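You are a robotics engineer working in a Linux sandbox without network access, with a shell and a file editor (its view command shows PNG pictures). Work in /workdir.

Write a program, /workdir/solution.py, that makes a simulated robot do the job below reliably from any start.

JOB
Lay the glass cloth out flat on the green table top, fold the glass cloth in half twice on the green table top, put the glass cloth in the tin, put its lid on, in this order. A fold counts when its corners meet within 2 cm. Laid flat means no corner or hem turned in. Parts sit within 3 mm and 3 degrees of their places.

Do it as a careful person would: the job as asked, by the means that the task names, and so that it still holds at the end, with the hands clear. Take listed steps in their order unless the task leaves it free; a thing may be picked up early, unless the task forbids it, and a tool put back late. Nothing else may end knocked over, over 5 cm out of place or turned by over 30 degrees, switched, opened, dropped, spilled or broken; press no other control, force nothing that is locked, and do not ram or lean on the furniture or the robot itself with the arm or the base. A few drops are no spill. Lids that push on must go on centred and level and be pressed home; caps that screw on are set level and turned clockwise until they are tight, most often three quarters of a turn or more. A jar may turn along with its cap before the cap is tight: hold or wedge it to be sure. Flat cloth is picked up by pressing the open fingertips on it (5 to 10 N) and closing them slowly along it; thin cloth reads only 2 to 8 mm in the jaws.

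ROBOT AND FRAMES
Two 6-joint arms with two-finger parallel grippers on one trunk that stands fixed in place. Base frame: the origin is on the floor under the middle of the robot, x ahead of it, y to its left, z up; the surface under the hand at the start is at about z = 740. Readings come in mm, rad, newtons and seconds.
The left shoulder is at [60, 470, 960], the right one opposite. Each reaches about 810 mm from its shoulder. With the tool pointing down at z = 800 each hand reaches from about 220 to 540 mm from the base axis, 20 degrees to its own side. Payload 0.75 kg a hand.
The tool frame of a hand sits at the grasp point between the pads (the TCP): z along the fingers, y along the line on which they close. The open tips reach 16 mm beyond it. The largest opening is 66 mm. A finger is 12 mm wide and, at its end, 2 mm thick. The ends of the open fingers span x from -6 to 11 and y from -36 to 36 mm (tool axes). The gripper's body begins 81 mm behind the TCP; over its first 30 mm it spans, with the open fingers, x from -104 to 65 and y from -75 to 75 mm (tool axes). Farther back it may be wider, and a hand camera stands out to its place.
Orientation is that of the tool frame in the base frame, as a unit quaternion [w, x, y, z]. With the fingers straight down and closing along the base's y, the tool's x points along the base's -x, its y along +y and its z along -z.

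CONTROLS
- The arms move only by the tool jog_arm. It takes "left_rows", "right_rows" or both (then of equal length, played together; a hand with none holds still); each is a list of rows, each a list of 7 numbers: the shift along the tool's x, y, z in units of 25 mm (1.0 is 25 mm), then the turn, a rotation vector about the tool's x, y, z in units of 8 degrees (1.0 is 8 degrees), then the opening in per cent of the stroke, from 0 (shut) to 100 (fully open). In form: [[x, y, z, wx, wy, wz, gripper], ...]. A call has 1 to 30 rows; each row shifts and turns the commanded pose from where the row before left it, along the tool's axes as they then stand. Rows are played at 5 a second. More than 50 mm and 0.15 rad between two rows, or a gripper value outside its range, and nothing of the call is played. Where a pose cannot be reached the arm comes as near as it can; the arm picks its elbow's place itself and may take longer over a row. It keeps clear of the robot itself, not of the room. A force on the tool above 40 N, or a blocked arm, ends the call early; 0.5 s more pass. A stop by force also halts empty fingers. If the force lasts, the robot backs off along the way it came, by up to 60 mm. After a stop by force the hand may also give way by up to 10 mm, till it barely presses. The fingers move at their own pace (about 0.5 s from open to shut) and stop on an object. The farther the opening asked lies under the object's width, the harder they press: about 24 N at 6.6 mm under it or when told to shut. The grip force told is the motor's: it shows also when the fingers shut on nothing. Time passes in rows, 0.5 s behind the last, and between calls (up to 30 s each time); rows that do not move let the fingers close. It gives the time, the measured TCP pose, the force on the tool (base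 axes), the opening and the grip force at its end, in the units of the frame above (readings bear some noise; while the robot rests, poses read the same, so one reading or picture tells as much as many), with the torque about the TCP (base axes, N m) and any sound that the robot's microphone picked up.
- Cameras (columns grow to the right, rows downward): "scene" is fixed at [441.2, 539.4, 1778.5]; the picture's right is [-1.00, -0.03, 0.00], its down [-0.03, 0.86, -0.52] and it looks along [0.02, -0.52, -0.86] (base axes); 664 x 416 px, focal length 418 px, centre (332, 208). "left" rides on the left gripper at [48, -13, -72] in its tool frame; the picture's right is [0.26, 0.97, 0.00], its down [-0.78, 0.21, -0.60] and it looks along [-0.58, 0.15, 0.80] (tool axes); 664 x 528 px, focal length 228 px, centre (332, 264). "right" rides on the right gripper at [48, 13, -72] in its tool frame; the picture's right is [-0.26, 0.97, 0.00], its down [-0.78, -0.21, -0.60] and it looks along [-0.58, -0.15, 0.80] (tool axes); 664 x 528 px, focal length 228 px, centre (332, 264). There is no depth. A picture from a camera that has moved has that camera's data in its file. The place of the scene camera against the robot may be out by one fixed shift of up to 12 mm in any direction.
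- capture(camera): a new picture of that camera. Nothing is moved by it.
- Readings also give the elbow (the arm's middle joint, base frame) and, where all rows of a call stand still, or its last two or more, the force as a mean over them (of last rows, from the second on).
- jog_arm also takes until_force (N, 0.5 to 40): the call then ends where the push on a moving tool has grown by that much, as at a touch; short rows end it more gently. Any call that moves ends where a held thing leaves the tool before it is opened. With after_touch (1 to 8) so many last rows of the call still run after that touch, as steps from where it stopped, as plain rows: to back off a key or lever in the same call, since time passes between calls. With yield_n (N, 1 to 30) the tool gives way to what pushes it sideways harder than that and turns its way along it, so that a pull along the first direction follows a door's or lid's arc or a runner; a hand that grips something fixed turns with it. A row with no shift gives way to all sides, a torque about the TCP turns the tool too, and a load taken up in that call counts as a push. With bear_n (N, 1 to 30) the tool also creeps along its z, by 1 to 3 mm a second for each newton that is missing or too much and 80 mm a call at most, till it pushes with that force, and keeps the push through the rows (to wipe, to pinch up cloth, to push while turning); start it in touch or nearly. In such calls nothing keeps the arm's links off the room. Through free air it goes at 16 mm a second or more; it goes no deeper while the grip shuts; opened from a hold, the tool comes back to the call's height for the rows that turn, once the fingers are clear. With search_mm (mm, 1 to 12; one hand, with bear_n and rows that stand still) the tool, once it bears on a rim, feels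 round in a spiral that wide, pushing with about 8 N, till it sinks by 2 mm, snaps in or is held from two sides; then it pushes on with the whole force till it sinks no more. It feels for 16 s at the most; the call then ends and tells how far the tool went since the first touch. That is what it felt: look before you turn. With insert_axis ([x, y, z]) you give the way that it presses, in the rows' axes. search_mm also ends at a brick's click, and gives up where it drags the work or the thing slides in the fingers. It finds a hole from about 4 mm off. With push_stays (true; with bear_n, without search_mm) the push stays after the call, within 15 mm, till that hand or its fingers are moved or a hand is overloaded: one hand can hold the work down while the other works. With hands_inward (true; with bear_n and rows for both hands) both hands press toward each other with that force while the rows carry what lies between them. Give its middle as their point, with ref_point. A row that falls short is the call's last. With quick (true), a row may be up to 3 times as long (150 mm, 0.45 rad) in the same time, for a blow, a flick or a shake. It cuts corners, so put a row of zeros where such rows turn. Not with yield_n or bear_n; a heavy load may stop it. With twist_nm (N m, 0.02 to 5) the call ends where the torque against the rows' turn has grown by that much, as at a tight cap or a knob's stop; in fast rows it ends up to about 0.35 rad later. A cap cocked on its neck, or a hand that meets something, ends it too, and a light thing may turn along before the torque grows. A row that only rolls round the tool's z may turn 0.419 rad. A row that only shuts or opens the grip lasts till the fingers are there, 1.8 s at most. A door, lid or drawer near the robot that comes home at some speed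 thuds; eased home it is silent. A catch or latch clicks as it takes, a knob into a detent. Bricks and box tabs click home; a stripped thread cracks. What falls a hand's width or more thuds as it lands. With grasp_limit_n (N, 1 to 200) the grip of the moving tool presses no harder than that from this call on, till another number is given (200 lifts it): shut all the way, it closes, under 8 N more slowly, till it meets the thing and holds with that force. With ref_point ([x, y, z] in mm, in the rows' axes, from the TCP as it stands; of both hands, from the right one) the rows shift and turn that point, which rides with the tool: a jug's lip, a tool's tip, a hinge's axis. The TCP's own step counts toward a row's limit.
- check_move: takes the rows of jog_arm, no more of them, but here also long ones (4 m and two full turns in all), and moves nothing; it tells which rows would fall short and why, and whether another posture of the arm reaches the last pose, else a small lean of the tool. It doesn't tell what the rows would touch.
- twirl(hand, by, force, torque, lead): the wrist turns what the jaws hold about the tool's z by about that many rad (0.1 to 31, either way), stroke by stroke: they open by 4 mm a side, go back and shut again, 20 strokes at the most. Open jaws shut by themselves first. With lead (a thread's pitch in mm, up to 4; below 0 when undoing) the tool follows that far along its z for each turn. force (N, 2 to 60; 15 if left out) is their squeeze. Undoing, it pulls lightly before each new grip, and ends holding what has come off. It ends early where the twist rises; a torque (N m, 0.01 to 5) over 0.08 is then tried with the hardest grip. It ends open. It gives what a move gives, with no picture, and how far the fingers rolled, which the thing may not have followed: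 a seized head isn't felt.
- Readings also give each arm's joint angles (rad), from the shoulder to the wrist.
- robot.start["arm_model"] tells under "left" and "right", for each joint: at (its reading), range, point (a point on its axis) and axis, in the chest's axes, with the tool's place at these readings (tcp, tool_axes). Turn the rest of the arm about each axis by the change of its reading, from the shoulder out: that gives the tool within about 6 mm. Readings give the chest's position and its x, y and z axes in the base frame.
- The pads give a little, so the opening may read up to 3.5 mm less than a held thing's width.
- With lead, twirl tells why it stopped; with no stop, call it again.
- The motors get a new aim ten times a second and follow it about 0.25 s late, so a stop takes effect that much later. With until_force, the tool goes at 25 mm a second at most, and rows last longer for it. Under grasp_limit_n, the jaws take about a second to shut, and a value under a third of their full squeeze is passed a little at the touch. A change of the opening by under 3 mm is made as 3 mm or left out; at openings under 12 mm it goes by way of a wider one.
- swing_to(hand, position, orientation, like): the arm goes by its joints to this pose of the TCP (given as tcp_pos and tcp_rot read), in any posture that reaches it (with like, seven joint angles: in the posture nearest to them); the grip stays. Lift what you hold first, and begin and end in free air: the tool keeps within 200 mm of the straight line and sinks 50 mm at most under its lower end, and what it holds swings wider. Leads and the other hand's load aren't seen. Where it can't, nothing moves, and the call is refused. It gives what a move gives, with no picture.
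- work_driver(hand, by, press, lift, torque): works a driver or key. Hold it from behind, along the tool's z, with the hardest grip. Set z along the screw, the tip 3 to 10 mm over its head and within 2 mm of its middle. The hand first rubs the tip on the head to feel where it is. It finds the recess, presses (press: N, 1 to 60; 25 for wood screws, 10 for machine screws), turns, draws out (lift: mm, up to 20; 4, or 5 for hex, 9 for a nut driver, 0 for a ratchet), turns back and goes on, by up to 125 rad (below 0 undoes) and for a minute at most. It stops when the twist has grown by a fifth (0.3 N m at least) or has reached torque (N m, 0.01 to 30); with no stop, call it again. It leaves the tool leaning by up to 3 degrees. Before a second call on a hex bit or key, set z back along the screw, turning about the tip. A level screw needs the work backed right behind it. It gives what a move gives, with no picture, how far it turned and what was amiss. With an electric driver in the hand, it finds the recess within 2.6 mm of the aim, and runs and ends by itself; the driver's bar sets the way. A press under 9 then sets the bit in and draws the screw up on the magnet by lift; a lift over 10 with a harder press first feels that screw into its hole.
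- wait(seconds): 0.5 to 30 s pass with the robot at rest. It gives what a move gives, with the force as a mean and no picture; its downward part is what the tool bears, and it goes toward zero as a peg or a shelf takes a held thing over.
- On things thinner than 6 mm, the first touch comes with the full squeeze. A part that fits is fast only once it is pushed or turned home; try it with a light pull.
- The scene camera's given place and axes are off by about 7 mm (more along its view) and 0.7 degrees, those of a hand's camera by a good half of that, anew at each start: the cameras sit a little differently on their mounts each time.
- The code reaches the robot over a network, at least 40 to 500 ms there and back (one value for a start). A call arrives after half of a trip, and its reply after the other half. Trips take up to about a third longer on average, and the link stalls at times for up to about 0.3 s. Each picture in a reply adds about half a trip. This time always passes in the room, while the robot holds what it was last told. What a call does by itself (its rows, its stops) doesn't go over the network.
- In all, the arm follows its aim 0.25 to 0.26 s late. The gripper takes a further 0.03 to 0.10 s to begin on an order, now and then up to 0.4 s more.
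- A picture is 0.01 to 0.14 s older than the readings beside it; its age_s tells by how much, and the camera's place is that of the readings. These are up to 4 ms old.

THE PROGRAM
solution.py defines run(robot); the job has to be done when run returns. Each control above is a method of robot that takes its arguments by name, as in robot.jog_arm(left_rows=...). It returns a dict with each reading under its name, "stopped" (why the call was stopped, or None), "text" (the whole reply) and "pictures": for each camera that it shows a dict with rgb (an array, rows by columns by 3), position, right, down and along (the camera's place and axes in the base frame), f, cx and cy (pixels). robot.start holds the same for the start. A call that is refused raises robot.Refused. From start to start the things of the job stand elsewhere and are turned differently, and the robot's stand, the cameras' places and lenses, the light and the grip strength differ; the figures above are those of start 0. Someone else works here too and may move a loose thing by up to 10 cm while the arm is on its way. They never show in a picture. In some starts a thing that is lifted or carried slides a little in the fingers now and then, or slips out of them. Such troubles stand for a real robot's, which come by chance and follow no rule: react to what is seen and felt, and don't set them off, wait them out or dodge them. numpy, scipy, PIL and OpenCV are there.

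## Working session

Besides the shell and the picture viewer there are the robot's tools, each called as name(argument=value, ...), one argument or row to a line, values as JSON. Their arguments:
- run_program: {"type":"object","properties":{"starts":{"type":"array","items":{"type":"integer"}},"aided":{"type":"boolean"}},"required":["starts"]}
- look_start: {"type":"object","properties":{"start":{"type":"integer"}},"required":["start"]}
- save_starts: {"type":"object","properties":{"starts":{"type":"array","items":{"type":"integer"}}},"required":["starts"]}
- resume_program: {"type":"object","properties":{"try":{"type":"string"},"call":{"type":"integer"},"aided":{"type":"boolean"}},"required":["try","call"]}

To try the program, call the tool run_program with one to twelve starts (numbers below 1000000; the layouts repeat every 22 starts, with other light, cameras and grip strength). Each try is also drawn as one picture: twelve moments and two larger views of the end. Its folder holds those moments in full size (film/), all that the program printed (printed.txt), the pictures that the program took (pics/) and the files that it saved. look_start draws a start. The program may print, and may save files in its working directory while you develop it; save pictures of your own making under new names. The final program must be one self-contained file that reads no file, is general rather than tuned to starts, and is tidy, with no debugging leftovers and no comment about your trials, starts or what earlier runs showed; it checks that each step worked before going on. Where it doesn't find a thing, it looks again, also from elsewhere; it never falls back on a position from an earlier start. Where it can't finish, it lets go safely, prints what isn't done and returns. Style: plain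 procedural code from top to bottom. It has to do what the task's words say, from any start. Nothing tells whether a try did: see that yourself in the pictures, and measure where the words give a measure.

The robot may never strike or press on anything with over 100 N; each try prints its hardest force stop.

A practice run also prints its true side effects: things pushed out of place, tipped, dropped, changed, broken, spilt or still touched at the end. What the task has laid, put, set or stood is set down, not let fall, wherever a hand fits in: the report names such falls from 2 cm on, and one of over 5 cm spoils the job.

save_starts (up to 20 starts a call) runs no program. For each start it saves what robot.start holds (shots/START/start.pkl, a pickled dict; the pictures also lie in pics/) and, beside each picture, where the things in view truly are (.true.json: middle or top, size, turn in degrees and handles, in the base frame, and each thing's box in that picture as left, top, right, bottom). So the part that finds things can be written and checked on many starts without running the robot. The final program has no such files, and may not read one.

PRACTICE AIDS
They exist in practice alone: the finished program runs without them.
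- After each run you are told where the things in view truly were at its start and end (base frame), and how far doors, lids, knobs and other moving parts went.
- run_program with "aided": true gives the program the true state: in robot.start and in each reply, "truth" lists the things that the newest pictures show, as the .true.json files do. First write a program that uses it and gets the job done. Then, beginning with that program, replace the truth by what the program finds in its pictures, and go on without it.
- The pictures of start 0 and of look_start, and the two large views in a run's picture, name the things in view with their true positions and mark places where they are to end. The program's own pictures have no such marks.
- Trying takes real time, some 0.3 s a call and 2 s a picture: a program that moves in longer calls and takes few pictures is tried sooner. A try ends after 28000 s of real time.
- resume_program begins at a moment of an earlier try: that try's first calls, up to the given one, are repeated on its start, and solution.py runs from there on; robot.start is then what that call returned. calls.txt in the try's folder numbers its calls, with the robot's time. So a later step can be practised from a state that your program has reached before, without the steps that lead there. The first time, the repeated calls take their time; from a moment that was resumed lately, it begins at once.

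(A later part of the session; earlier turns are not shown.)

```bash
cd /workdir; cat dev/parts/p6.py
```

```text
# ---------------------------------------------------------------- folding

FAR_END = 428.0
GRIP_DEPTH = 36.0
FOLD_GAP = 20.0


def middle_spots(view, corners):
    """The spots at which the hands take the cloth on the line that halves it.

    That line runs beside a stripe, on the side toward the end whose hem is red.
    """
    near_left, near_right, far_right, far_left = (corner["place"] for corner in corners)
    left, right = (near_left + far_left) / 2, (near_right + far_right) / 2
    along = unit(far_left + far_right - near_left - near_right)
    across = bearing(along) + 90
    ends = [(near_right + 0.25 * (near_left - near_right), 1), (far_right + 0.25 * (far_left - far_right), -1)]
    near, far = (redness(view, end + way * np.arange(-2.0, 16.0)[:, None] * along, across).sum() for end, way in ends)
    note("ends", near, far)  #D
    stripe = along if near > far else -along
    return {hand: spot_at(place, inward, [inward], "sheet", care=5.0, stripe=stripe,
                          to_stripe=STRIPE / 2 * stripe - state["allowance"][hand] * along)
            for hand, place, inward in (("left", left, across + 180), ("right", right, across))}


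def holding(centre, turn, span, z):
    """Tips for both hands holding a line of cloth, turned from crosswise by turn, z over the table."""
    return {hand: at(np.add(centre, SIDE[hand] * span / 2 * direction(turn + 90)), TABLE + z) for hand in HANDS}


def held_line():
    """The middle between the hands, how far their line is turned from crosswise, and its length."""
    left, right = (aim_of(hand)[0][:2] for hand in HANDS)
    return (left + right) / 2, bearing(left - right) - 90, hands_apart()


def fold_in_half(spots):
    """Lift the cloth by its middle line until its halves hang together, and drag it out over the table's edge.

    That wipes open what is turned under. Returns whether the cloth was pinched.
    """
    if not take(spots):
        return False
    middle, lie, span = held_line()
    true_cloth("taken", True); note("grips", [grip_width(hand) for hand in HANDS], span)  #D
    edge, y = state["top"][0, 0], state["middle"]
    hanging = [holding(middle, lie, span, z) for z in (40, 120, 210)]
    hanging += [holding([edge + x, y], 0, span, z) for x, z in ((60, 210), (-36, 210), (-36, 120), (55, 112))]
    dragged = [holding([edge + x, y], 0, span, z) for x, z in ((135, 72), (195, 34), (230, 15), (245, 11))]
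    if carry(hanging, 120, upright=False) and carry(dragged, 120, upright=False, lean=-30):
        let_go(HANDS, opening=STROKE)
    else:
        set_down()
    return True


def halves_meet(view, corners):
    """Whether the top half reaches to both open corners, as its stripes tell.

    Where it falls short, the hand on that side will pinch farther out the next time.
    """
    meet = True
    for hand, corner in zip(HANDS, corners[2:]):
        start = first_stripe(view, corner["place"], *corner_spot(corner, state["spine"])["edges"])[0]
        short = wrapped(start - 14, STRIPE_PITCH) + 8
        note("HALVES", hand, short)  #D
        if short > 9.5:
            state["allowance"][hand] += 0.4 * short
            meet = False
    return meet


def turn_strip(view):
    """Turn the strip, pressing on both its halves, until it points at the robot.

    Returns where its centre goes, or None if the hands can't do it.
    """
    goal = np.array([458.0, max(0.0, beside_tin() + 172) + 0.3 * min(state["middle"], 0)])
    choices = []
    for reach in (100, 80):
        for spine in (90, -90):
            turn = wrapped(spine - state["spine"])
            far = "left" if turn < 0 else "right"
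            outward = direction(-turn)
            if abs(turn) < 120:
                choices.append(({far: view["centre"] + reach * outward, OTHER[far]: view["centre"] - 125 * outward}, turn))
    return goal if slide(choices, view["centre"], goal - view["centre"]) else None


def end_spots(view, corners):
    """The spots at which the hands take the strip's near end; the fingers close along the strip.

    It is noted which hand gets the corner at which the layers lie free of each other,
    how long the strip is and how far from this end its stripes begin.
    """
    near, far = (corners[0], corners[3]), (corners[1], corners[2])
    if near[0]["place"][0] > far[0]["place"][0]:
        near, far = far, near
    along = bearing(far[0]["place"] - near[0]["place"])
    joined, free = (corner_spot(corner, along, kind, care=5.0) for corner, kind in zip(near, ("joined", "free")))
    state["free"] = "left" if free["place"][1] > joined["place"][1] else "right"
    state["length"] = np.mean([distance(one["place"], other["place"]) for one, other in zip(near, far)])
    state["first stripe"] = first_stripe(view, joined["place"], *joined["edges"])[0]
    note("strip", state["length"], state["first stripe"], first_stripe(view, free["place"], *free["edges"]), first_stripe(view, free["place"], *free["edges"][::-1]))  #D
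    return {hand: free if hand == state["free"] else joined for hand in HANDS}


def holds_both_layers():
    """Whether the hands hold the strip's end, and the one at the free corner two layers of it."""
    free = state["free"]
    return holds_cloth(OTHER[free]) and grip_width(free) > 1.6 * PLY and not jammed(free, 2)


def lies_bare(hand, spot):
    """Whether the table shows where the corner of a spot lay, so that no layer was left behind."""
    shot = snap(hand)
    points = spot["place"] + np.mgrid[4:23:2, 6:31:2].reshape(2, -1).T @ spot["edges"]
    pixels = project(shot, np.c_[points, np.full(len(points), TABLE)])
    white, green = (map_coordinates(shot[key].astype(float), pixels.T[::-1], order=0).mean() for key in ("white", "green"))
    note("bare?", hand, white, green)  #D
    return white < 0.2 * green


def brush_open(hem, outward):
    """Brush a pinched hem open, which is to lie at these places by hand: outward is 1 or -1 (toward the robot).

    Returns how far beyond its place the hem is seen at the free corner, or None.
    """
    run = bearing(hem["left"] - hem["right"])
    way = outward * at(direction(run - 90), 0)
    places = {hand: place[:2] - (GRIP_DEPTH + 17) * way[:2] for hand, place in hem.items()}
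    paths, _ = plan_carry([{hand: at(place, TABLE + z) for hand, place in places.items()} for z in (70, 24)],
                          upright=False, lean=5 * outward)
    follow({hand: [(tip, axes, BRUSH_OPENING) for tip, axes, _ in path] for hand, path in paths.items()}, speed=100, rest=3)
    press(places, TABLE + 4)
    ends("pressed")  #D
    strokes, beyond = {}, {}
    for hand in HANDS:
        place = pose_of(hand)[0][:2]
        depth = depth_inside(table_view([snap(hand)], place, 105, 0.7, TABLE + 4), place, -way[:2])
        strokes[hand] = np.clip((depth or STROKE) - 15, 25, STROKE - 13)
        beyond[hand] = depth and depth - 4 + (place - hem[hand][:2]) @ way[:2]
        note("stroke", hand, depth, beyond[hand])  #D
    brush(strokes, way)
    return beyond[state["free"]]


def lift_end(spots):
    """Pinch the strip's end and lift it. Unless both layers come up, it is put back. Returns whether they do."""
    if not take(spots):
        return False
    middle, lie, span = held_line()
    ends("taken", spots)  #D
    if holds_both_layers():
        carry([holding(middle + 35 * direction(lie), lie, span, 60)], 80, upright=False)
        ends("lifted")  #D
        if holds_both_layers() and lies_bare(state["free"], spots[state["free"]]):
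            return True
        carry([holding(middle - 8 * direction(lie), lie, span, 20)], 80, upright=False)
    let_go(HANDS, TABLE + 5, 34)
    brush_open(holding(middle - GRIP_DEPTH * direction(lie), lie, span - 6, 0), -1)
    ends("back")  #D
    return False


def far_corner(y):
    """The free corner of the strip's far end and the strip's bearing there, or None."""
    view = table_view([snap(hand) for hand in HANDS], [FAR_END + 85, y], 170, 1.0, TABLE + 4)
    draw("lower", view)  #D
    if view["outline"] is None:
        return None
    outline = view["outline"]
    left, right = (np.argmax(outline @ direction(45 * SIDE[hand])) for hand in HANDS)
    end = np.roll(outline, -right, axis=0)[:(left - right) % len(outline) + 1]
    if not 110 < len(end) < 260:
        return None
    lie = bearing(end[-45:-15].mean(axis=0) - end[15:45].mean(axis=0)) - 90
    note("lower", end[-1], end[0], lie, len(end))  #D
    return end[-1 if state["free"] == "left" else 0], lie


def short_of(corner, lie, span, short, z, inset=14):
    """Tips that hold the strip's end short of the far end, which has this free corner, and z over the table."""
    middle = corner - SIDE[state["free"]] * (inset + span / 2) * direction(lie + 90)
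    return holding(middle - short * direction(lie), lie, span, z)


def fold_again():
    """Draw the strip's lifted end toward the robot, then roll it over onto the other end.

    The fingers lean after it, so that they do not crease it. The farther the other end has been drawn along,
    the more cloth they hold, and the sooner they let go. Returns whether the ends were laid on each other.
    """
    ((_, y), _, span), free = held_line(), state["free"]
    carry([holding([x, y], -3 * SIDE[free], span, z) for x, z in ((280, 130), (215, 185))], 100, upright=False)
    carry([holding([FAR_END - 150, y], 0, span, 160)], 100, upright=False, lean=-10)
    station = holding([FAR_END - 85, y], 0, span, 112)
    for _ in range(2):
        carry([station], 100, upright=False, lean=-25)
        move({hand: (None, None, None) for hand in HANDS}, rest=1)
        ends("out")  #D
        end = holds_both_layers() and far_corner(held_line()[0][1])
        if not end:
            set_down()
            return False
        last, station = station, short_of(*end, span, 85, 112)
        if distance(station[free], last[free]) < 18:
            break
    depth = GRIP_DEPTH + np.clip(FAR_END - end[0][0], -24, 24) / 2
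    carry([short_of(*end, span, depth + short, z) for short, z in ((20, 72), (4, 35))], 70, upright=False, lean=-30)
    move({hand: (None, None, None) for hand in HANDS}, rest=1)
    goals = short_of(*end, span, depth, 17)
    trail = {hand: aim_of(hand)[0] - pose_of(hand)[0] for hand in HANDS}
    move({hand: (goals[hand] + at(trail[free], trail[hand][2]), None, None) for hand in HANDS}, speed=50, rest=1)
    ends("laid"); note("AIM", depth, trail, [pose_of(hand)[0] - goals[hand] for hand in HANDS])  #D
    held = holds_both_layers()
    move({hand: (aim_of(hand)[0] + 7 * UP, None, 28) for hand in HANDS}, rest=3)
    carry([short_of(*end, span, depth - 32, 70)], 80, upright=False, lean=-25)
    ends("up")  #D
    state["overshoot"] = brush_open(short_of(*end, span - 4, 0, 0, inset=17), 1) or 0.0
    ends("done")  #D
    return held


def top_layer_offset(view, corners):
    """How far the top layer ends short of the free corner, lengthwise and sideways, as its stripes tell.

    It is endless if they don't run straight up to that corner.
    """
    spot = corner_spot(corners[3 if state["free"] == "left" else 2], state["spine"])
    stripes = [first_stripe(view, spot["place"], *edges) for edges in (spot["edges"], spot["edges"][::-1])]
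    note("stripes", stripes, state["first stripe"], state["overshoot"], "L", corners[3 if state["free"] == "left" else 1]["side"], state["length"])  #D
    starts, regularity = np.transpose(stripes)
    offset = wrapped(starts - [state["first stripe"], -1.5] - 12, STRIPE_PITCH) + 12
    return offset if regularity.min() > 0.45 else np.full(2, np.inf)


def folded_corners(view):
    """The corners of the folded cloth, beginning with those of its spine, or None if its layers are astray.

    It is a rectangle of the right size only if its layers lie on each other.
    """
    if state["folds"] == 1:
        _, (length, width), angle = cv2.minAreaRect(view["outline"].astype(np.float32))
        state["spine"] += wrapped(angle + 90 * (length > width) - state["spine"], 180)
    corners = rectangle(view, state["spine"] + 180)
    note("folded?", corners and [np.array([c[k] for c in corners]) for k in ("side", "missing", "bend")])  #D
    if not corners or not all(-32 < corner["side"] - side < 23 and corner["missing"] < 18
                              for corner, side in zip(corners, (CLOTH / state["folds"], CLOTH / 2) * 2)):
        return None
    state["spine"] = bearing(corners[2]["place"] - corners[3]["place"]) - 90
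    return corners
```

```bash
cd /workdir; cat dev/parts/p5.py
```

```text
# ---------------------------------------------------------------- handling the cloth

NEAR_HEM = 258.0
CARRYING_ANGLES = np.mgrid[-120:121:10, -40:81:5, -40:41:10].reshape(3, -1)
CARRYING_AXES = tool_axes(*CARRYING_ANGLES)
# By what is pinched: its layers, the opening, how far inside the edges the outer fingertip and the
# fingers' middle come down at least, by how many degrees the outer finger dips, and how much standing upright counts.
PINCHES = {"corner": (1, 32.0, -3.0, 9.0, 0.0, 1.0), "top": (2, 32.0, 9.0, 14.0, 0.0, 1.0),
           "sheet": (1, 43.0, 0.0, 12.0, 0.0, 1.0), "pad": (4, 66.0, -5.0, 0.0, 2.3, 1.0),
           "free": (2, 44.0, -14.0, (0.0, 14.0), 2.4, 8.0), "joined": (2, 44.0, -14.0, (0.0, 12.0), 0.5, 1.0)}
BRUSH_OPENING = 12.0


def survey(centre=None):
    """Look at the whole cloth with both hands; returns its plan."""
    for attempt in range(4):
        if centre is None:
            if attempt:
                park(HANDS)
            view = table_view([snap("scene")], state["top"].mean(axis=0), 510, 3.0)
            if view["outline"] is None or view["area"] < 0.08 * CLOTH ** 2:
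                continue
            centre = view["centre"]
        travel({hand: viewpoint(hand, at(centre + [0, SIDE[hand] * 125], TABLE), 370,
                                heading=-SIDE[hand] * 90, low=15) for hand in HANDS})
        view = table_view([snap(camera) for camera in HANDS + ("scene",)], centre, 330, 1.5)
        true_cloth("survey")  #D
        if view["outline"] is None or view["area"] < 0.12 * CLOTH ** 2:
            centre = None
        elif np.linalg.norm(view["centre"] - centre) > 70 and attempt < 3:
            centre = view["centre"]
        else:
            return view
    raise Unfinished("the cloth is nowhere to be seen")


def spot_at(place, inward, edges, kind, care=1.0, **more):
    """How to pinch the cloth at a place on its outline, inside the edges that have these inward bearings.

    The fingers close along the last edge; care tells how much that matters.
    """
    how = zip(("layers", "opening", "margin", "inset", "dip", "upright"), PINCHES[kind])
    return dict(how, place=place, inward=inward, edges=np.array([direction(edge) for edge in edges]),
                heading=edges[-1], care=care, **more)


def corner_spot(corner, toward, kind="corner", **options):
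    """A spot in a corner, with the fingers closing along that edge which runs nearer to the bearing toward."""
    inward = corner["inward"]
    turn = np.copysign(45, wrapped(toward - inward))
    return dict(corner, **spot_at(corner["place"], inward, [inward + turn, inward - turn], kind, **options))


def edge_spot(place, inward, kind, **options):
    """A spot inside an edge, with the fingers closing across it."""
    return dict(spot_at(place, inward, [inward], kind, care=3.0, **options), heading=inward + 90)


def hem_spots(left, right, **options):
    """The spots at which the hands take a hem by its corners."""
    run = bearing(left["place"] - right["place"])
    return {"left": corner_spot(left, run + 180, **options), "right": corner_spot(right, run, **options)}


def pinch_place(spot, axes=None):
    """The place between the open fingertips."""
    closing = direction(spot["heading"] + 90 if axes is None else bearing(axes[:, 1]))
    insets = np.maximum(spot["margin"] + spot["opening"] / 2 * np.abs(spot["edges"] @ closing), spot["inset"])
    return spot["place"] + insets @ spot["edges"]


def plan_pinch(spots):
    """The tool axes with which the hands can pinch their spots together and their cost, or None."""
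    turn, tilt = (grid.ravel() for grid in np.meshgrid(np.arange(-180, 180, 5), np.arange(-20, 41, 4)))
    tips, ways = {}, {}
    for hand, spot in spots.items():
        tips[hand] = at(pinch_place(spot), TABLE + 2 * spot["layers"] - 2)
        heading = spot["heading"] + turn
        costs = (spot["upright"] * (tilt ** 2 / 30 + 0.3 * np.abs(tilt))
                 + spot["care"] * np.abs(wrapped(turn, 180))
                 + 0.15 * np.maximum(np.abs(wrapped(heading - azimuth(hand, tips[hand]))) - 75, 0))
        roll = spot["dip"] * spot["edges"][0] @ direction(heading + 90)
        ways[hand] = postures(hand, tips[hand], tool_axes(heading, tilt, roll), costs, 12)
    return keep_apart(tips, ways)


def over(spot, axes):
    return at(pinch_place(spot, axes), TABLE + 75) - at(axes[:, 2], 0) * 60, axes, STROKE


def hover_over(spots):
    """Bring the open hands over their spots. Returns the axes in which they are to pinch, or None."""
    axes, _ = plan_pinch(spots) or (None, None)
    arrived = axes and travel({hand: over(spots[hand], axes[hand]) for hand in spots}, height=865.0)
    return axes if arrived else None


def to_middle_line(view, spot, place):
    """The step along a spot's edge from a place on it to the cloth's middle line, which runs beside a stripe.

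    It is nil for spots that are not meant to lie on that line.
    """
    if "stripe" not in spot:
        return np.zeros(2)
    steps = np.arange(-21, 21.1, 0.5)[:, None] * spot["stripe"]
    profile = gaussian_filter1d(redness(view, place + spot["to_stripe"] + steps, spot["inward"]), 5)
    note("stripe", steps[np.argmax(profile)] @ spot["stripe"], 100 * profile.max(), 100 * np.median(profile))  #D
    return steps[np.argmax(profile)] * (profile.max() > np.median(profile) + 0.02)


def spot_below(hand, spot):
    """Find the corner or edge of a spot again from close by. Returns the spot as seen, or None."""
    view, inward = table_view([snap(hand)], spot["place"], 110, 0.7), direction(spot["inward"])
    costs = [(distance(c["place"], spot["place"]) + 0.3 * c["angles"][:2].mean()
              + 0.3 * abs(wrapped(c["inward"] - spot["inward"])), k, c)
             for k, c in enumerate(corners_of(view, widest=160))
             if distance(c["place"], spot["place"]) < 40 and abs(wrapped(c["inward"] - spot["inward"])) < 60]
    draw("hover" + hand[0], view, [spot["place"]], [(c["place"], c["place"] + 20 * direction(c["inward"])) for _, _, c in sorted(costs)[:1]])  #D
    note("corner", hand, spot["place"], costs and min(costs)[2])  #D
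    if costs and len(spot["edges"]) == 2:
        return dict(spot, place=min(costs)[2]["place"])
    if view["outline"] is None or not view["seen"].any():
        return None
    offsets = view["outline"][view["seen"]] - spot["place"]
    nearest = offsets[np.argmin(np.linalg.norm(offsets, axis=1))]
    place = spot["place"] + nearest @ inward * inward
    return dict(spot, place=place + to_middle_line(view, spot, place)) if np.linalg.norm(nearest) < 18 else None


def holds_cloth(hand):
    return 0.35 < grip_width(hand) < 14


def upward_force(hand):
    return state["readings"].get(hand + "_mean force", state["readings"][hand + "_force"])[2]


def press(places, floor=TABLE, gently=False):
    """Lower the fingertips from just over a floor until they push on it.

    An arm gives way both up and outward, so its aim sinks and draws in alike.
    """
    free = {hand: upward_force(hand) for hand in places}
    out = {hand: place - state["shoulder"][hand][:2] for hand, place in places.items()}
    spring = {hand: (np.linalg.norm(out[hand]) / 430) ** 2 for hand in places}
    depths = {hand: (pose_of(hand)[0] - aim_of(hand)[0])[2] + 1.7 + spring[hand] if gently else 5 * spring[hand] - 1
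              for hand in places}
    for _ in range(8 if gently else 6):
        aims = {hand: at(places[hand] - 0.6 * (depths[hand] + 2) * unit(out[hand]), floor - depths[hand]) for hand in places}
        unhindered = move({hand: (aim, None, None) for hand, aim in aims.items()}, speed=50, rest=3)
        weak = [hand for hand in places if upward_force(hand) - free[hand] < 5]
        note("pressed", {hand: (pose_of(hand)[0] - at(place, TABLE), upward_force(hand) - free[hand]) for hand, place in places.items()})  #D
        if not weak or not unhindered:
            break
        for hand in weak:
            depths[hand] += 1.3 * spring[hand] if gently else 2 + 2 * spring[hand]


def close_slowly(spots):
    """Close the fingers a little with each row, so that the cloth rises between them.

    A hand moves and rolls meanwhile, so that its inner finger stays put and the outer one
    keeps to the table and pushes the edge. Returns by how much it moves.
    """
    paths, drift = {}, {}
    steps = max(5, *(int(spot["opening"] - 24) // 4 for spot in spots.values()))
    for hand, spot in spots.items():
        (tip, axes), inward = aim_of(hand), at(spot["edges"][0], 0)
        closing = at(direction(bearing(axes[:, 1])), 0)
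        drift[hand], paths[hand] = (spot["opening"] / 2 - 2) * (closing @ inward) * closing - 0.7 * UP, []
        for share in np.linspace(0, 1, steps + 1)[1:]:
            opening = spot["opening"] * (1 - share) + 24 * share
            roll = np.radians(spot["dip"]) * (spot["opening"] / max(opening, 28) - 1) * np.cross(inward, UP)
            paths[hand].append((tip + share * drift[hand], cv2.Rodrigues(roll)[0] @ axes, opening))
    if not follow(paths):
        move({hand: path[-1] for hand, path in paths.items()}, speed=60)
    move({hand: (None, None, 14) for hand in spots})
    set_grip(spots, 0)
    return drift


def jammed(hand, layers):
    """Whether a piece of cloth stands crosswise between the fingers, so that they don't clamp the other layers."""
    return layers > 1 and grip_width(hand) > 2 * PLY * layers + 2.8


def landing_error(hand, spot):
    """The step that would take the fingers, which press on the cloth, to their place in a spot."""
    tip, inward = pose_of(hand)[0][:2], spot["edges"][0]
    if "stripe" in spot:
        return to_middle_line(table_view([snap(hand)], tip, 70, 0.7), spot, tip - spot["inset"] * inward)
    depth = None
    if spot["dip"] > 0:
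        depth = depth_inside(table_view([snap(hand)], tip, 70, 0.7), tip, inward)
    note("depth", hand, depth)  #D
    return np.zeros(2) if depth is None else np.clip(spot["margin"] + spot["opening"] / 2 - depth, -12, 12) * inward


def press_on(spots, axes):
    """Press the open fingertips on the cloth at spots. Returns the places that the hands aim at for it.

    A first descent shows how far the arms trail; the second comes the same way and allows for it.
    """
    def descend(places, **options):
        follow({hand: [(at(place + 9 * direction(azimuth(hand, place) + 90), TABLE + 42),
                        axes[hand], spots[hand]["opening"]), (at(place, TABLE + 24), None, None),
                       (at(place, TABLE + 11 + 2 * layers), None, None)]
                for hand, place in places.items()}, speed=130, **options)

    aims = {hand: pinch_place(spot, axes[hand]) for hand, spot in spots.items()}
    layers = max(spot["layers"] for spot in spots.values())
    descend(aims)
    places = {hand: 2 * aim - pose_of(hand)[0][:2] for hand, aim in aims.items()}
    astray = dict(places)
    for _ in range(4):
        descend(astray, rest=3)
        note("landing", {hand: pose_of(hand)[0] - at(aim, TABLE) for hand, aim in aims.items()})  #D
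        press(astray, TABLE + 4 * (layers > 1), gently=layers > 2)
        for hand in list(astray):
            miss = landing_error(hand, spots[hand])
            if np.linalg.norm(miss) < 2.6:
                del astray[hand]
            else:
                astray[hand] = places[hand] = places[hand] + 0.8 * miss
        if not astray:
            break
    return places


def pinch(spots, places):
    """Close the fingers that press on spots, and lift the pleats a little."""
    state["pinched"].update({hand: pose_of(hand) for hand in spots})
    drift = close_slowly(spots)
    for _ in range(2):
        stuck = [hand for hand, spot in spots.items() if jammed(hand, spot["layers"])]
        if stuck:
            note("REBITE", {hand: grip_width(hand) for hand in stuck})  #D
            set_grip(stuck, 22)
            set_grip(stuck, 0)
    note("closed", {hand: (pose_of(hand)[0] - at(place, TABLE), grip_width(hand)) for hand, place in places.items()})  #D
    move({hand: (at(place + drift[hand][:2], TABLE + 14), None, None) for hand, place in places.items()}, speed=60, rest=3)
    note("lifted", [grip_width(hand) for hand in places])  #D


def take(spots):
    """Look closely at spots, note where they are seen and pinch them. Returns whether all are held.

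    A hand that comes up empty may have pressed with one finger only, so it tries again rolled either way.
    """
    def failed_at(hands):
        state["failed"] += [spots[hand]["place"] for hand in hands]
        state["misses"] += 1
        return False

    axes = hover_over(spots)
    seen = {hand: axes and spot_below(hand, spot) for hand, spot in spots.items()}
    if not all(seen.values()):
        return failed_at(hand for hand in spots if not seen[hand])
    if not all(within_reach(hand, at(pinch_place(spot, axes[hand]), TABLE), axes[hand])
               for hand, spot in seen.items()):
        axes = hover_over(seen)
        if not axes:
            return failed_at(spots)
    spots.update(seen)
    pinch(spots, press_on(spots, axes))
    roll = {hand: np.copysign(np.radians(2.5), (state["pinched"][hand][1] - axes[hand])[2, 1]) for hand in spots}
    for share in (1, -2):
        empty = [hand for hand in spots if not holds_cloth(hand)]
        if not empty:
            break
        note("EMPTY", empty, roll)  #D
        axes.update({hand: axes[hand] @ cv2.Rodrigues(np.array([share * roll[hand], 0, 0]))[0] for hand in empty})
        move({hand: over(spots[hand], axes[hand]) for hand in empty})
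        for hand in empty:
            spot = spot_below(hand, spots[hand]) or spots[hand]
            spots[hand] = dict(spot, opening=min(spot["opening"] + 6, STROKE), inset=np.add(spot["inset"], 4))
        again = {hand: spots[hand] for hand in empty}
        pinch(again, press_on(again, axes))
    empty = [hand for hand in spots if not holds_cloth(hand)]
    if empty:
        let_go(spots)
        return failed_at(empty)
    state["failed"], state["misses"] = [], 0
    return True


def draw_up(hands, floor=TABLE):
    """Raise the open fingers out of the cloth, and part the hands if they are close."""
    tips = {hand: at(aim_of(hand)[0], floor + 90) for hand in hands}
    room = {hand: 40 * unit(tips[hand] - tips.get(OTHER[hand], tips[hand])) for hand in hands}
    follow({hand: [(drawn_in(hand, tip, aim_of(hand)[1]), None, None)
                   for tip in (tips[hand] - 40 * UP, tips[hand] + room[hand] * (hands_apart() < 220))]
            for hand in hands}, speed=150)


def let_go(hands, floor=TABLE, opening=42):
    """Open the fingers just over a floor and draw them up."""
    move({hand: (at(aim_of(hand)[0], floor + 4 + 17 * abs(aim_of(hand)[1][2, 1])), None, None)
          for hand in hands}, speed=100)
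    set_grip(hands, opening)
    draw_up(hands, floor)


def sweep_out():
    """Let go of a hem and brush its corners outward, as far as there is room."""
    tips = {hand: aim_of(hand)[0][:2] for hand in HANDS}
< truncated lines 308-363 >
...e("slide", starts, turn)  #D
        goals = {hand: (way[0][0] + 90 * UP, way[0][1], 60) for hand, way in ways.items()}
        travel({hand: goals.get(hand, parking(hand)) for hand in HANDS})
        move({hand: (at(start, floor + 24), None, None) for hand, start in starts.items()}, speed=100, rest=3)
        press(starts, floor + 4)
        follow({hand: [(tip + aim_of(hand)[0] - way[0][0], axes, None) for tip, axes in way]
                for hand, way in ways.items()}, speed=70, rest=1)
        draw_up(starts, floor)
        state["spine"] += turn
        return True
    return False


def either_hand(place, turn=0.0):
    """The choices for sliding the cloth with one hand: the nearer hand and the whole turn first."""
    return [({hand: place}, share * turn) for share in (1.0, 0.5, 0.0)
            for hand in sorted(HANDS, key=lambda hand: -SIDE[hand] * place[1])]


def plan_carry(stations, start=None, upright=True, lean=0.0):
    """Paths through stations (tips by hand) that twist the held cloth least, and their cost.

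    The hands stand upright if they can, or else keep the tilt of their pinch; their fingers lean away
    from the robot by lean. Stations out of reach are left out; the cost is then endless.
    """
    def run_of(tips):
        return bearing(tips["left"] - tips["right"]) if len(tips) == 2 else 0.0

    poses = dict(start or {hand: aim_of(hand) for hand in stations[0]})
    paths, total = {hand: [] for hand in poses}, 0.0
    first_run = run_of({hand: tip for hand, (tip, _) in poses.items()})
    grip = {hand: heading_of(axes) - first_run for hand, (_, axes) in poses.items()}
    tilts = {hand: 0.0 if upright else bearing(-state["pinched"][hand][1][2, ::-2]) for hand in poses}
    for tips in stations:
        height = min(tip[2] for tip in tips.values()) - TABLE
        leaning = cv2.Rodrigues(-np.radians(lean) * at(direction(run_of(tips)), 0))[0]
        ways, weights = {}, [0.35 if upright else 2.5, 0, 0.25 if height > 45 else 2.0]
        for hand, (last_tip, last_axes) in poses.items():
            wanted = grip[hand] + run_of(tips)
            candidates = leaning @ about_z(wanted) @ CARRYING_AXES
            costs = (0.4 * angle_between(candidates, leaning @ tool_axes(wanted, tilts[hand]))
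                     + weights @ np.abs(CARRYING_ANGLES) + 0.25 * angle_between(candidates, last_axes))
            unwinding = np.abs(wrist_roll(hand, tips[hand], candidates) - wrist_roll(hand, last_tip, last_axes))
            ways[hand] = postures(hand, tips[hand], candidates, np.where(unwinding < 130, costs, np.inf))
        plan = keep_apart(tips, ways)
        total += plan[1] if plan else np.inf
        if plan:
            for hand in poses:
                poses[hand] = tips[hand], plan[0][hand]
                paths[hand].append((*poses[hand], None))
    return paths, total


def carry(stations, speed, **options):
    """Take the held cloth through stations. Returns whether it is still held."""
    paths, _ = plan_carry(stations, **options)
    if all(paths.values()):
        follow(paths, speed)
    return all(holds_cloth(hand) for hand in paths)


def dragging(ends, back, drop, floor=TABLE):
    """Stations on which cloth that hangs down by drop is dragged out from ends + back to ends."""
    return [{hand: at(end[:2] + share * np.asarray(back), floor + 7 + rise * drop)
             for hand, end in ends.items()} for share, rise in
            ((1.0, 1.11), (0.98, 1.02), (0.75, 0.82), (0.5, 0.55), (0.25, 0.24), (0.1, 0.07), (0.03, 0.01), (0, 0))]


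def abreast(x, z, span):
    """Tips for both hands holding a hem crosswise, z over the table."""
    return {hand: np.array([x, state["middle"] + SIDE[hand] * span / 2, TABLE + z]) for hand in HANDS}


def hands_apart():
    return np.linalg.norm(pose_of("left")[0] - pose_of("right")[0])


# ---------------------------------------------------------------- laying it flat

def square_corners(view, leeway):
    """The corners of the cloth if it is a full square with straight hems and whole corners, give or take leeway; else none."""
    corners = view["area"] > (1.015 - 0.004 * leeway) * CLOTH ** 2 and rectangle(view, 0) or []
    note("flat?", corners and [np.array([c[k] for c in corners]) for k in ("side", "missing", "bend")])  #D
    is_square = all(corner["side"] > CLOTH - 5 - leeway and corner["bend"] < 7 + leeway
                    and corner["missing"] < 12 + leeway for corner in corners)
    return corners if is_square else []


def bluntness(corner):
    return np.maximum(corner["angles"] - 95, 0).mean()


def failures_at(corner):
    """A cost for each time that pinching has failed there."""
    return 20 * sum(distance(corner["place"], place) < 25 for place in state["failed"])


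def likely_hems(view, luck):
    """The pairs of corners that most likely end one hem, the best first.

    In a heap the corners nearest the robot lie free. After the cloth has been laid,
    the corners that hung down (far: 1, near: -1) are truer than those that were held.
    Folded cloth has them across from its spine, where only the top layer is to be taken.
    Half open cloth has them at the ends of a straight side of full length.
    Open cloth with a hem turned in is held by a long side, for it is no use to hang that hem upright.
    """
    corners, around, area = corners_of(view), len(view["outline"]), view["area"] / CLOTH ** 2
    width, breadth = sorted(cv2.minAreaRect(view["outline"].astype(np.float32))[1])
    heaped, narrowed = area < 0.45, area > 0.8 and width < breadth - 22 and width < CLOTH - 5
    for corner in corners:
        offset = corner["place"] - view["centre"]
        trailing = -offset @ direction(state["spine"]) if state["folds"] else offset[0] * (state["hung"] or -heaped)
        corner["doubt"] = luck() + failures_at(corner) + (
            0.5 * bluntness(corner) - 0.4 * trailing if heaped or state["folds"] else bluntness(corner) - 0.025 * trailing)
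    options = []
    for left in corners:
        for right in corners:
            gap = left["place"] - right["place"]
            apart, length = abs(wrapped(left["index"] - right["index"], around)), np.linalg.norm(gap)
            askew = abs(wrapped(bearing(gap) - 90))
            full = area < 0.8 and CLOTH - 35 < length and apart < 1.1 * length
            kind = "top" if state["folds"] or full and area < 0.62 else "corner"
            if 60 < length < CLOTH + 25 and askew < 115:
                options.append((left["doubt"] + right["doubt"] + 0.2 * askew + 45 * (narrowed and length < width + 8)
                                + (-45 if full else 200 * max(abs(apart / around - 0.24) - 0.06, 0)),
                                hem_spots(left, right, kind=kind, care=0.3 if heaped else 1.0)))
    options.sort(key=lambda option: option[0])
    note("options", [(o[0], o[1]["left"]["place"], o[1]["right"]["place"]) for o in options[:3]])  #D
    draw("survey", view, [c["place"] for c in corners], [(o[1]["left"]["place"], o[1]["right"]["place"]) for o in options[:1]])  #D
    return [hem for _, hem in options[:5]]


def length_of(hem):
    return np.linalg.norm(hem["left"]["place"] - hem["right"]["place"])


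def pull_corner(pulls):
    """Do the cheapest of the pulls (cost, corner, where to) that a hand can."""
    for _, corner, end in sorted(pulls, key=lambda pull: pull[0] + failures_at(pull[1])):
        if (end[0] < NEAR_HEM + 55 or square_distance(end, state["tin"]) < TIN_HALF + 35
                or square_distance(end, state["lid"]) < LID_HALF + 25):
            continue
        spot, stations = corner_spot(corner, corner["inward"], care=0.1), [at(end, TABLE + 20)]
        for hand in sorted(HANDS, key=lambda hand: -SIDE[hand] * (corner["place"][1] + end[1])):
            plan = plan_pinch({hand: spot})
            if plan and plan_carry([{hand: stations[0]}], {hand: over(spot, plan[0][hand])[:2]})[1] < np.inf:
                note("pull", hand, corner["place"], end)  #D
                park([OTHER[hand]])
                if take({hand: spot}):
                    carry([{hand: tip} for tip in [aim_of(hand)[0] + 35 * UP] + stations], 120)
                    let_go([hand])
                return
    state["misses"] += 1


def part_corners(view, hem):
    """Draw one end of a hem away from the other, so that there is room for both hands."""
    pulls = []
    for hand, corner in hem.items():
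        for angle in range(0, 360, 20):
            for length in (90, 130):
                end = corner["place"] + length * direction(angle)
                gain = (np.linalg.norm(end - hem[OTHER[hand]]["place"])
                        + 0.3 * np.linalg.norm(end - view["centre"]))
                remote = np.linalg.norm(end - [360.0, state["middle"] / 2])
                pulls.append((bluntness(corner) - gain + 0.3 * remote, corner, end))
    pull_corner(pulls)


def fetch_cloth(view, luck):
    """Draw the cloth by one corner toward where both hands reach it."""
    way = np.array([410.0, state["middle"] / 2]) - view["centre"]
    way = way if np.linalg.norm(way) > 40 else 90 * direction(180 + 10 * luck())
    pull_corner([(0.3 * bluntness(corner) - (corner["place"] - view["centre"]) @ unit(way) + luck(),
                  corner, np.maximum(corner["place"] + way + 25 * unit(way), [NEAR_HEM + 60, -np.inf]))
                 for corner in corners_of(view, widest=165)])


def stretch_hem():
    """Lift the cloth clear of the table and part the hands until its hem is just taut.

    Returns how far apart they are then, or None if the cloth slips out.
    """
    tips = {hand: aim_of(hand)[0] for hand in HANDS}
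    span = min(hands_apart() - 8, CLOTH - 75)
    middle = (tips["left"] + tips["right"]) / 2
    lifted = {hand: middle + span / 2 * unit(tips[hand] - middle) + 80 * UP for hand in HANDS}
    held = carry([lifted, abreast(440, 200, span), abreast(440, 400, span)], 220)
    while held and span < CLOTH + 40:
        span += 24 if span < CLOTH - 100 else 12
        held = carry([abreast(440, 400, span)], 120)
        note("span", span, hands_apart(), span - hands_apart())  #D
        if held and span - hands_apart() > 14:
            return hands_apart() + 2
    return span if held else None


def over_the_edge(end, span):
    """Stations on which the hanging cloth dips between table and stand and is drawn out to end.

    The table's edge wipes open what is turned under.
    """
    edge = state["top"][0, 0]
    return [abreast(x, z, span) for x, z in ((edge - 36, 365), (edge - 36, 250), (edge + 110, 205),
                                             (edge + 220, 100), (end - 45, 24), (end - 12, 10), (end, 7))]


def lay_out(span, inward):
    """Drag the hanging cloth onto the table and let go: away from the robot if that is asked for and can be done.

    Returns about where its centre lies.
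    """
    ways = [] if inward else [over_the_edge(x, span) for x in (610, 595, 580)]
    ways += [dragging(abreast(NEAR_HEM + 10, 0, span), [x - NEAR_HEM - 10, 0], CLOTH - 10)
             for x in range(700, 400, -20)]
    stations = next((way for way in ways if plan_carry([way[0], way[-1]])[1] < 260), ways[-1])
    start, end = stations[0]["left"][0], stations[-1]["left"][0]
    state["hung"] = 1 if start > end else -1
    note("lay", start, end)  #D
    if not carry(stations[:1], 200):
        return set_down()
    if carry(stations[1:], 200):
        sweep_out()
    else:
        let_go(HANDS)
    return np.array([end + np.clip(start - end, -CLOTH, CLOTH) / 2, state["middle"]])


def set_down():
    """After a slip, put back what a hand has barely lifted, or drag it out so that its corners come to show."""
    note("SLIPPED", {hand: (pose_of(hand)[0], grip_width(hand)) for hand in HANDS})  #D
    holding = [hand for hand in HANDS if holds_cloth(hand)]
    if len(holding) != 1:
        return let_go(holding) if holding else None
    hand, empty = holding[0], OTHER[holding[0]]
    tip, axes = aim_of(empty)
    move({empty: (drawn_in(empty, tip + [0, 60 * SIDE[empty], 60], axes), None, STROKE)})
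    if aim_of(hand)[0][2] < TABLE + 170:
        carry([{hand: at(state["pinched"][hand][0], TABLE + 20)}], 120)
    else:
        park([empty])
        end = {hand: np.array([NEAR_HEM + 45, state["middle"] + 20 * SIDE[hand]])}
        carry(dragging(end, [330, 0], 1.25 * CLOTH), 200)
    let_go([hand])


def turn_cloth(view, turn):
    """Turn the cloth about its centre, and draw that to the middle of the table."""
    note("TURN", view["centre"], turn)  #D
    on_cloth = view["outline"][np.argmin(distance(view["outline"], view["centre"]))]
    if cv2.pointPolygonTest(view["outline"].astype(np.float32), view["centre"].tolist(), False) > 0:
        on_cloth = view["centre"]
    slide(either_hand(on_cloth, turn), on_cloth, [420.0, max(state["middle"], beside_tin() + 245)] - view["centre"])


def hang_and_lay(view, hem):
    """Lift the cloth by the hem that the hands hold and drag it out. Returns about where it lies then, or None.

    Cloth that was folded twice is still folded once afterwards.
    """
    area, run = view["area"] / CLOTH ** 2, hem["left"]["place"] - hem["right"]["place"]
    inward = area < 0.6 or (view["centre"] - hem["right"]["place"]) @ [run[1], -run[0]] > 0
    inward = inward and not (state["hung"] > 0 and area > 0.93 and state["lays"] > 1)
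    open_to = np.sign(run @ direction(state["spine"] - 90 * SIDE[state["free"]]))
    span = stretch_hem()
    state.update(lays=state["lays"] + 1, pulls=0, spine=-90 * open_to,
                 folds=int(state["folds"] == 2 and bool(span) and span < 0.7 * CLOTH))
    return lay_out(span, inward) if span else set_down()


def spread(view, luck):
    """One step toward a flat cloth: hang it by a hem and drag it out, or draw it to where that can be done.

    Returns about where it lies then, or None.
    """
    hems, centre = likely_hems(view, luck), view["centre"]
    hem = next((hem for hem in hems if plan_pinch(hem)), None)
    is_best = hem and (abs(length_of(hem) - length_of(hems[0])) < 0.01
                       or view["area"] > 0.9 * CLOTH ** 2 and length_of(hem) > CLOTH - 25)
    opened = hems and (view["area"] > 0.6 * CLOTH ** 2 or length_of(hems[0]) > CLOTH - 35)
    may_pull = state["pulls"] < 2
    state["pulls"] += 1
    if state["misses"] > 1:
        turn_cloth(view, 45)
        centre, state["misses"] = None, 0
    elif hems and length_of(hems[0]) < 150 and abs(centre[1] - state["middle"] / 2) < 170 and may_pull:
        part_corners(view, hems[0])
        state["folds"] = 0
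    elif opened and not is_best and may_pull:
        turn_cloth(view, wrapped(180 - bearing((hems[0]["left"]["place"] + hems[0]["right"]["place"]) / 2 - centre)))
        centre, state["hung"] = None, -1
    elif hem is None or not is_best and may_pull:
        fetch_cloth(view, luck)
        centre, state["hung"], state["folds"] = None, 0, 0
    elif take(hem):
        centre = hang_and_lay(view, hem)
    return centre
```

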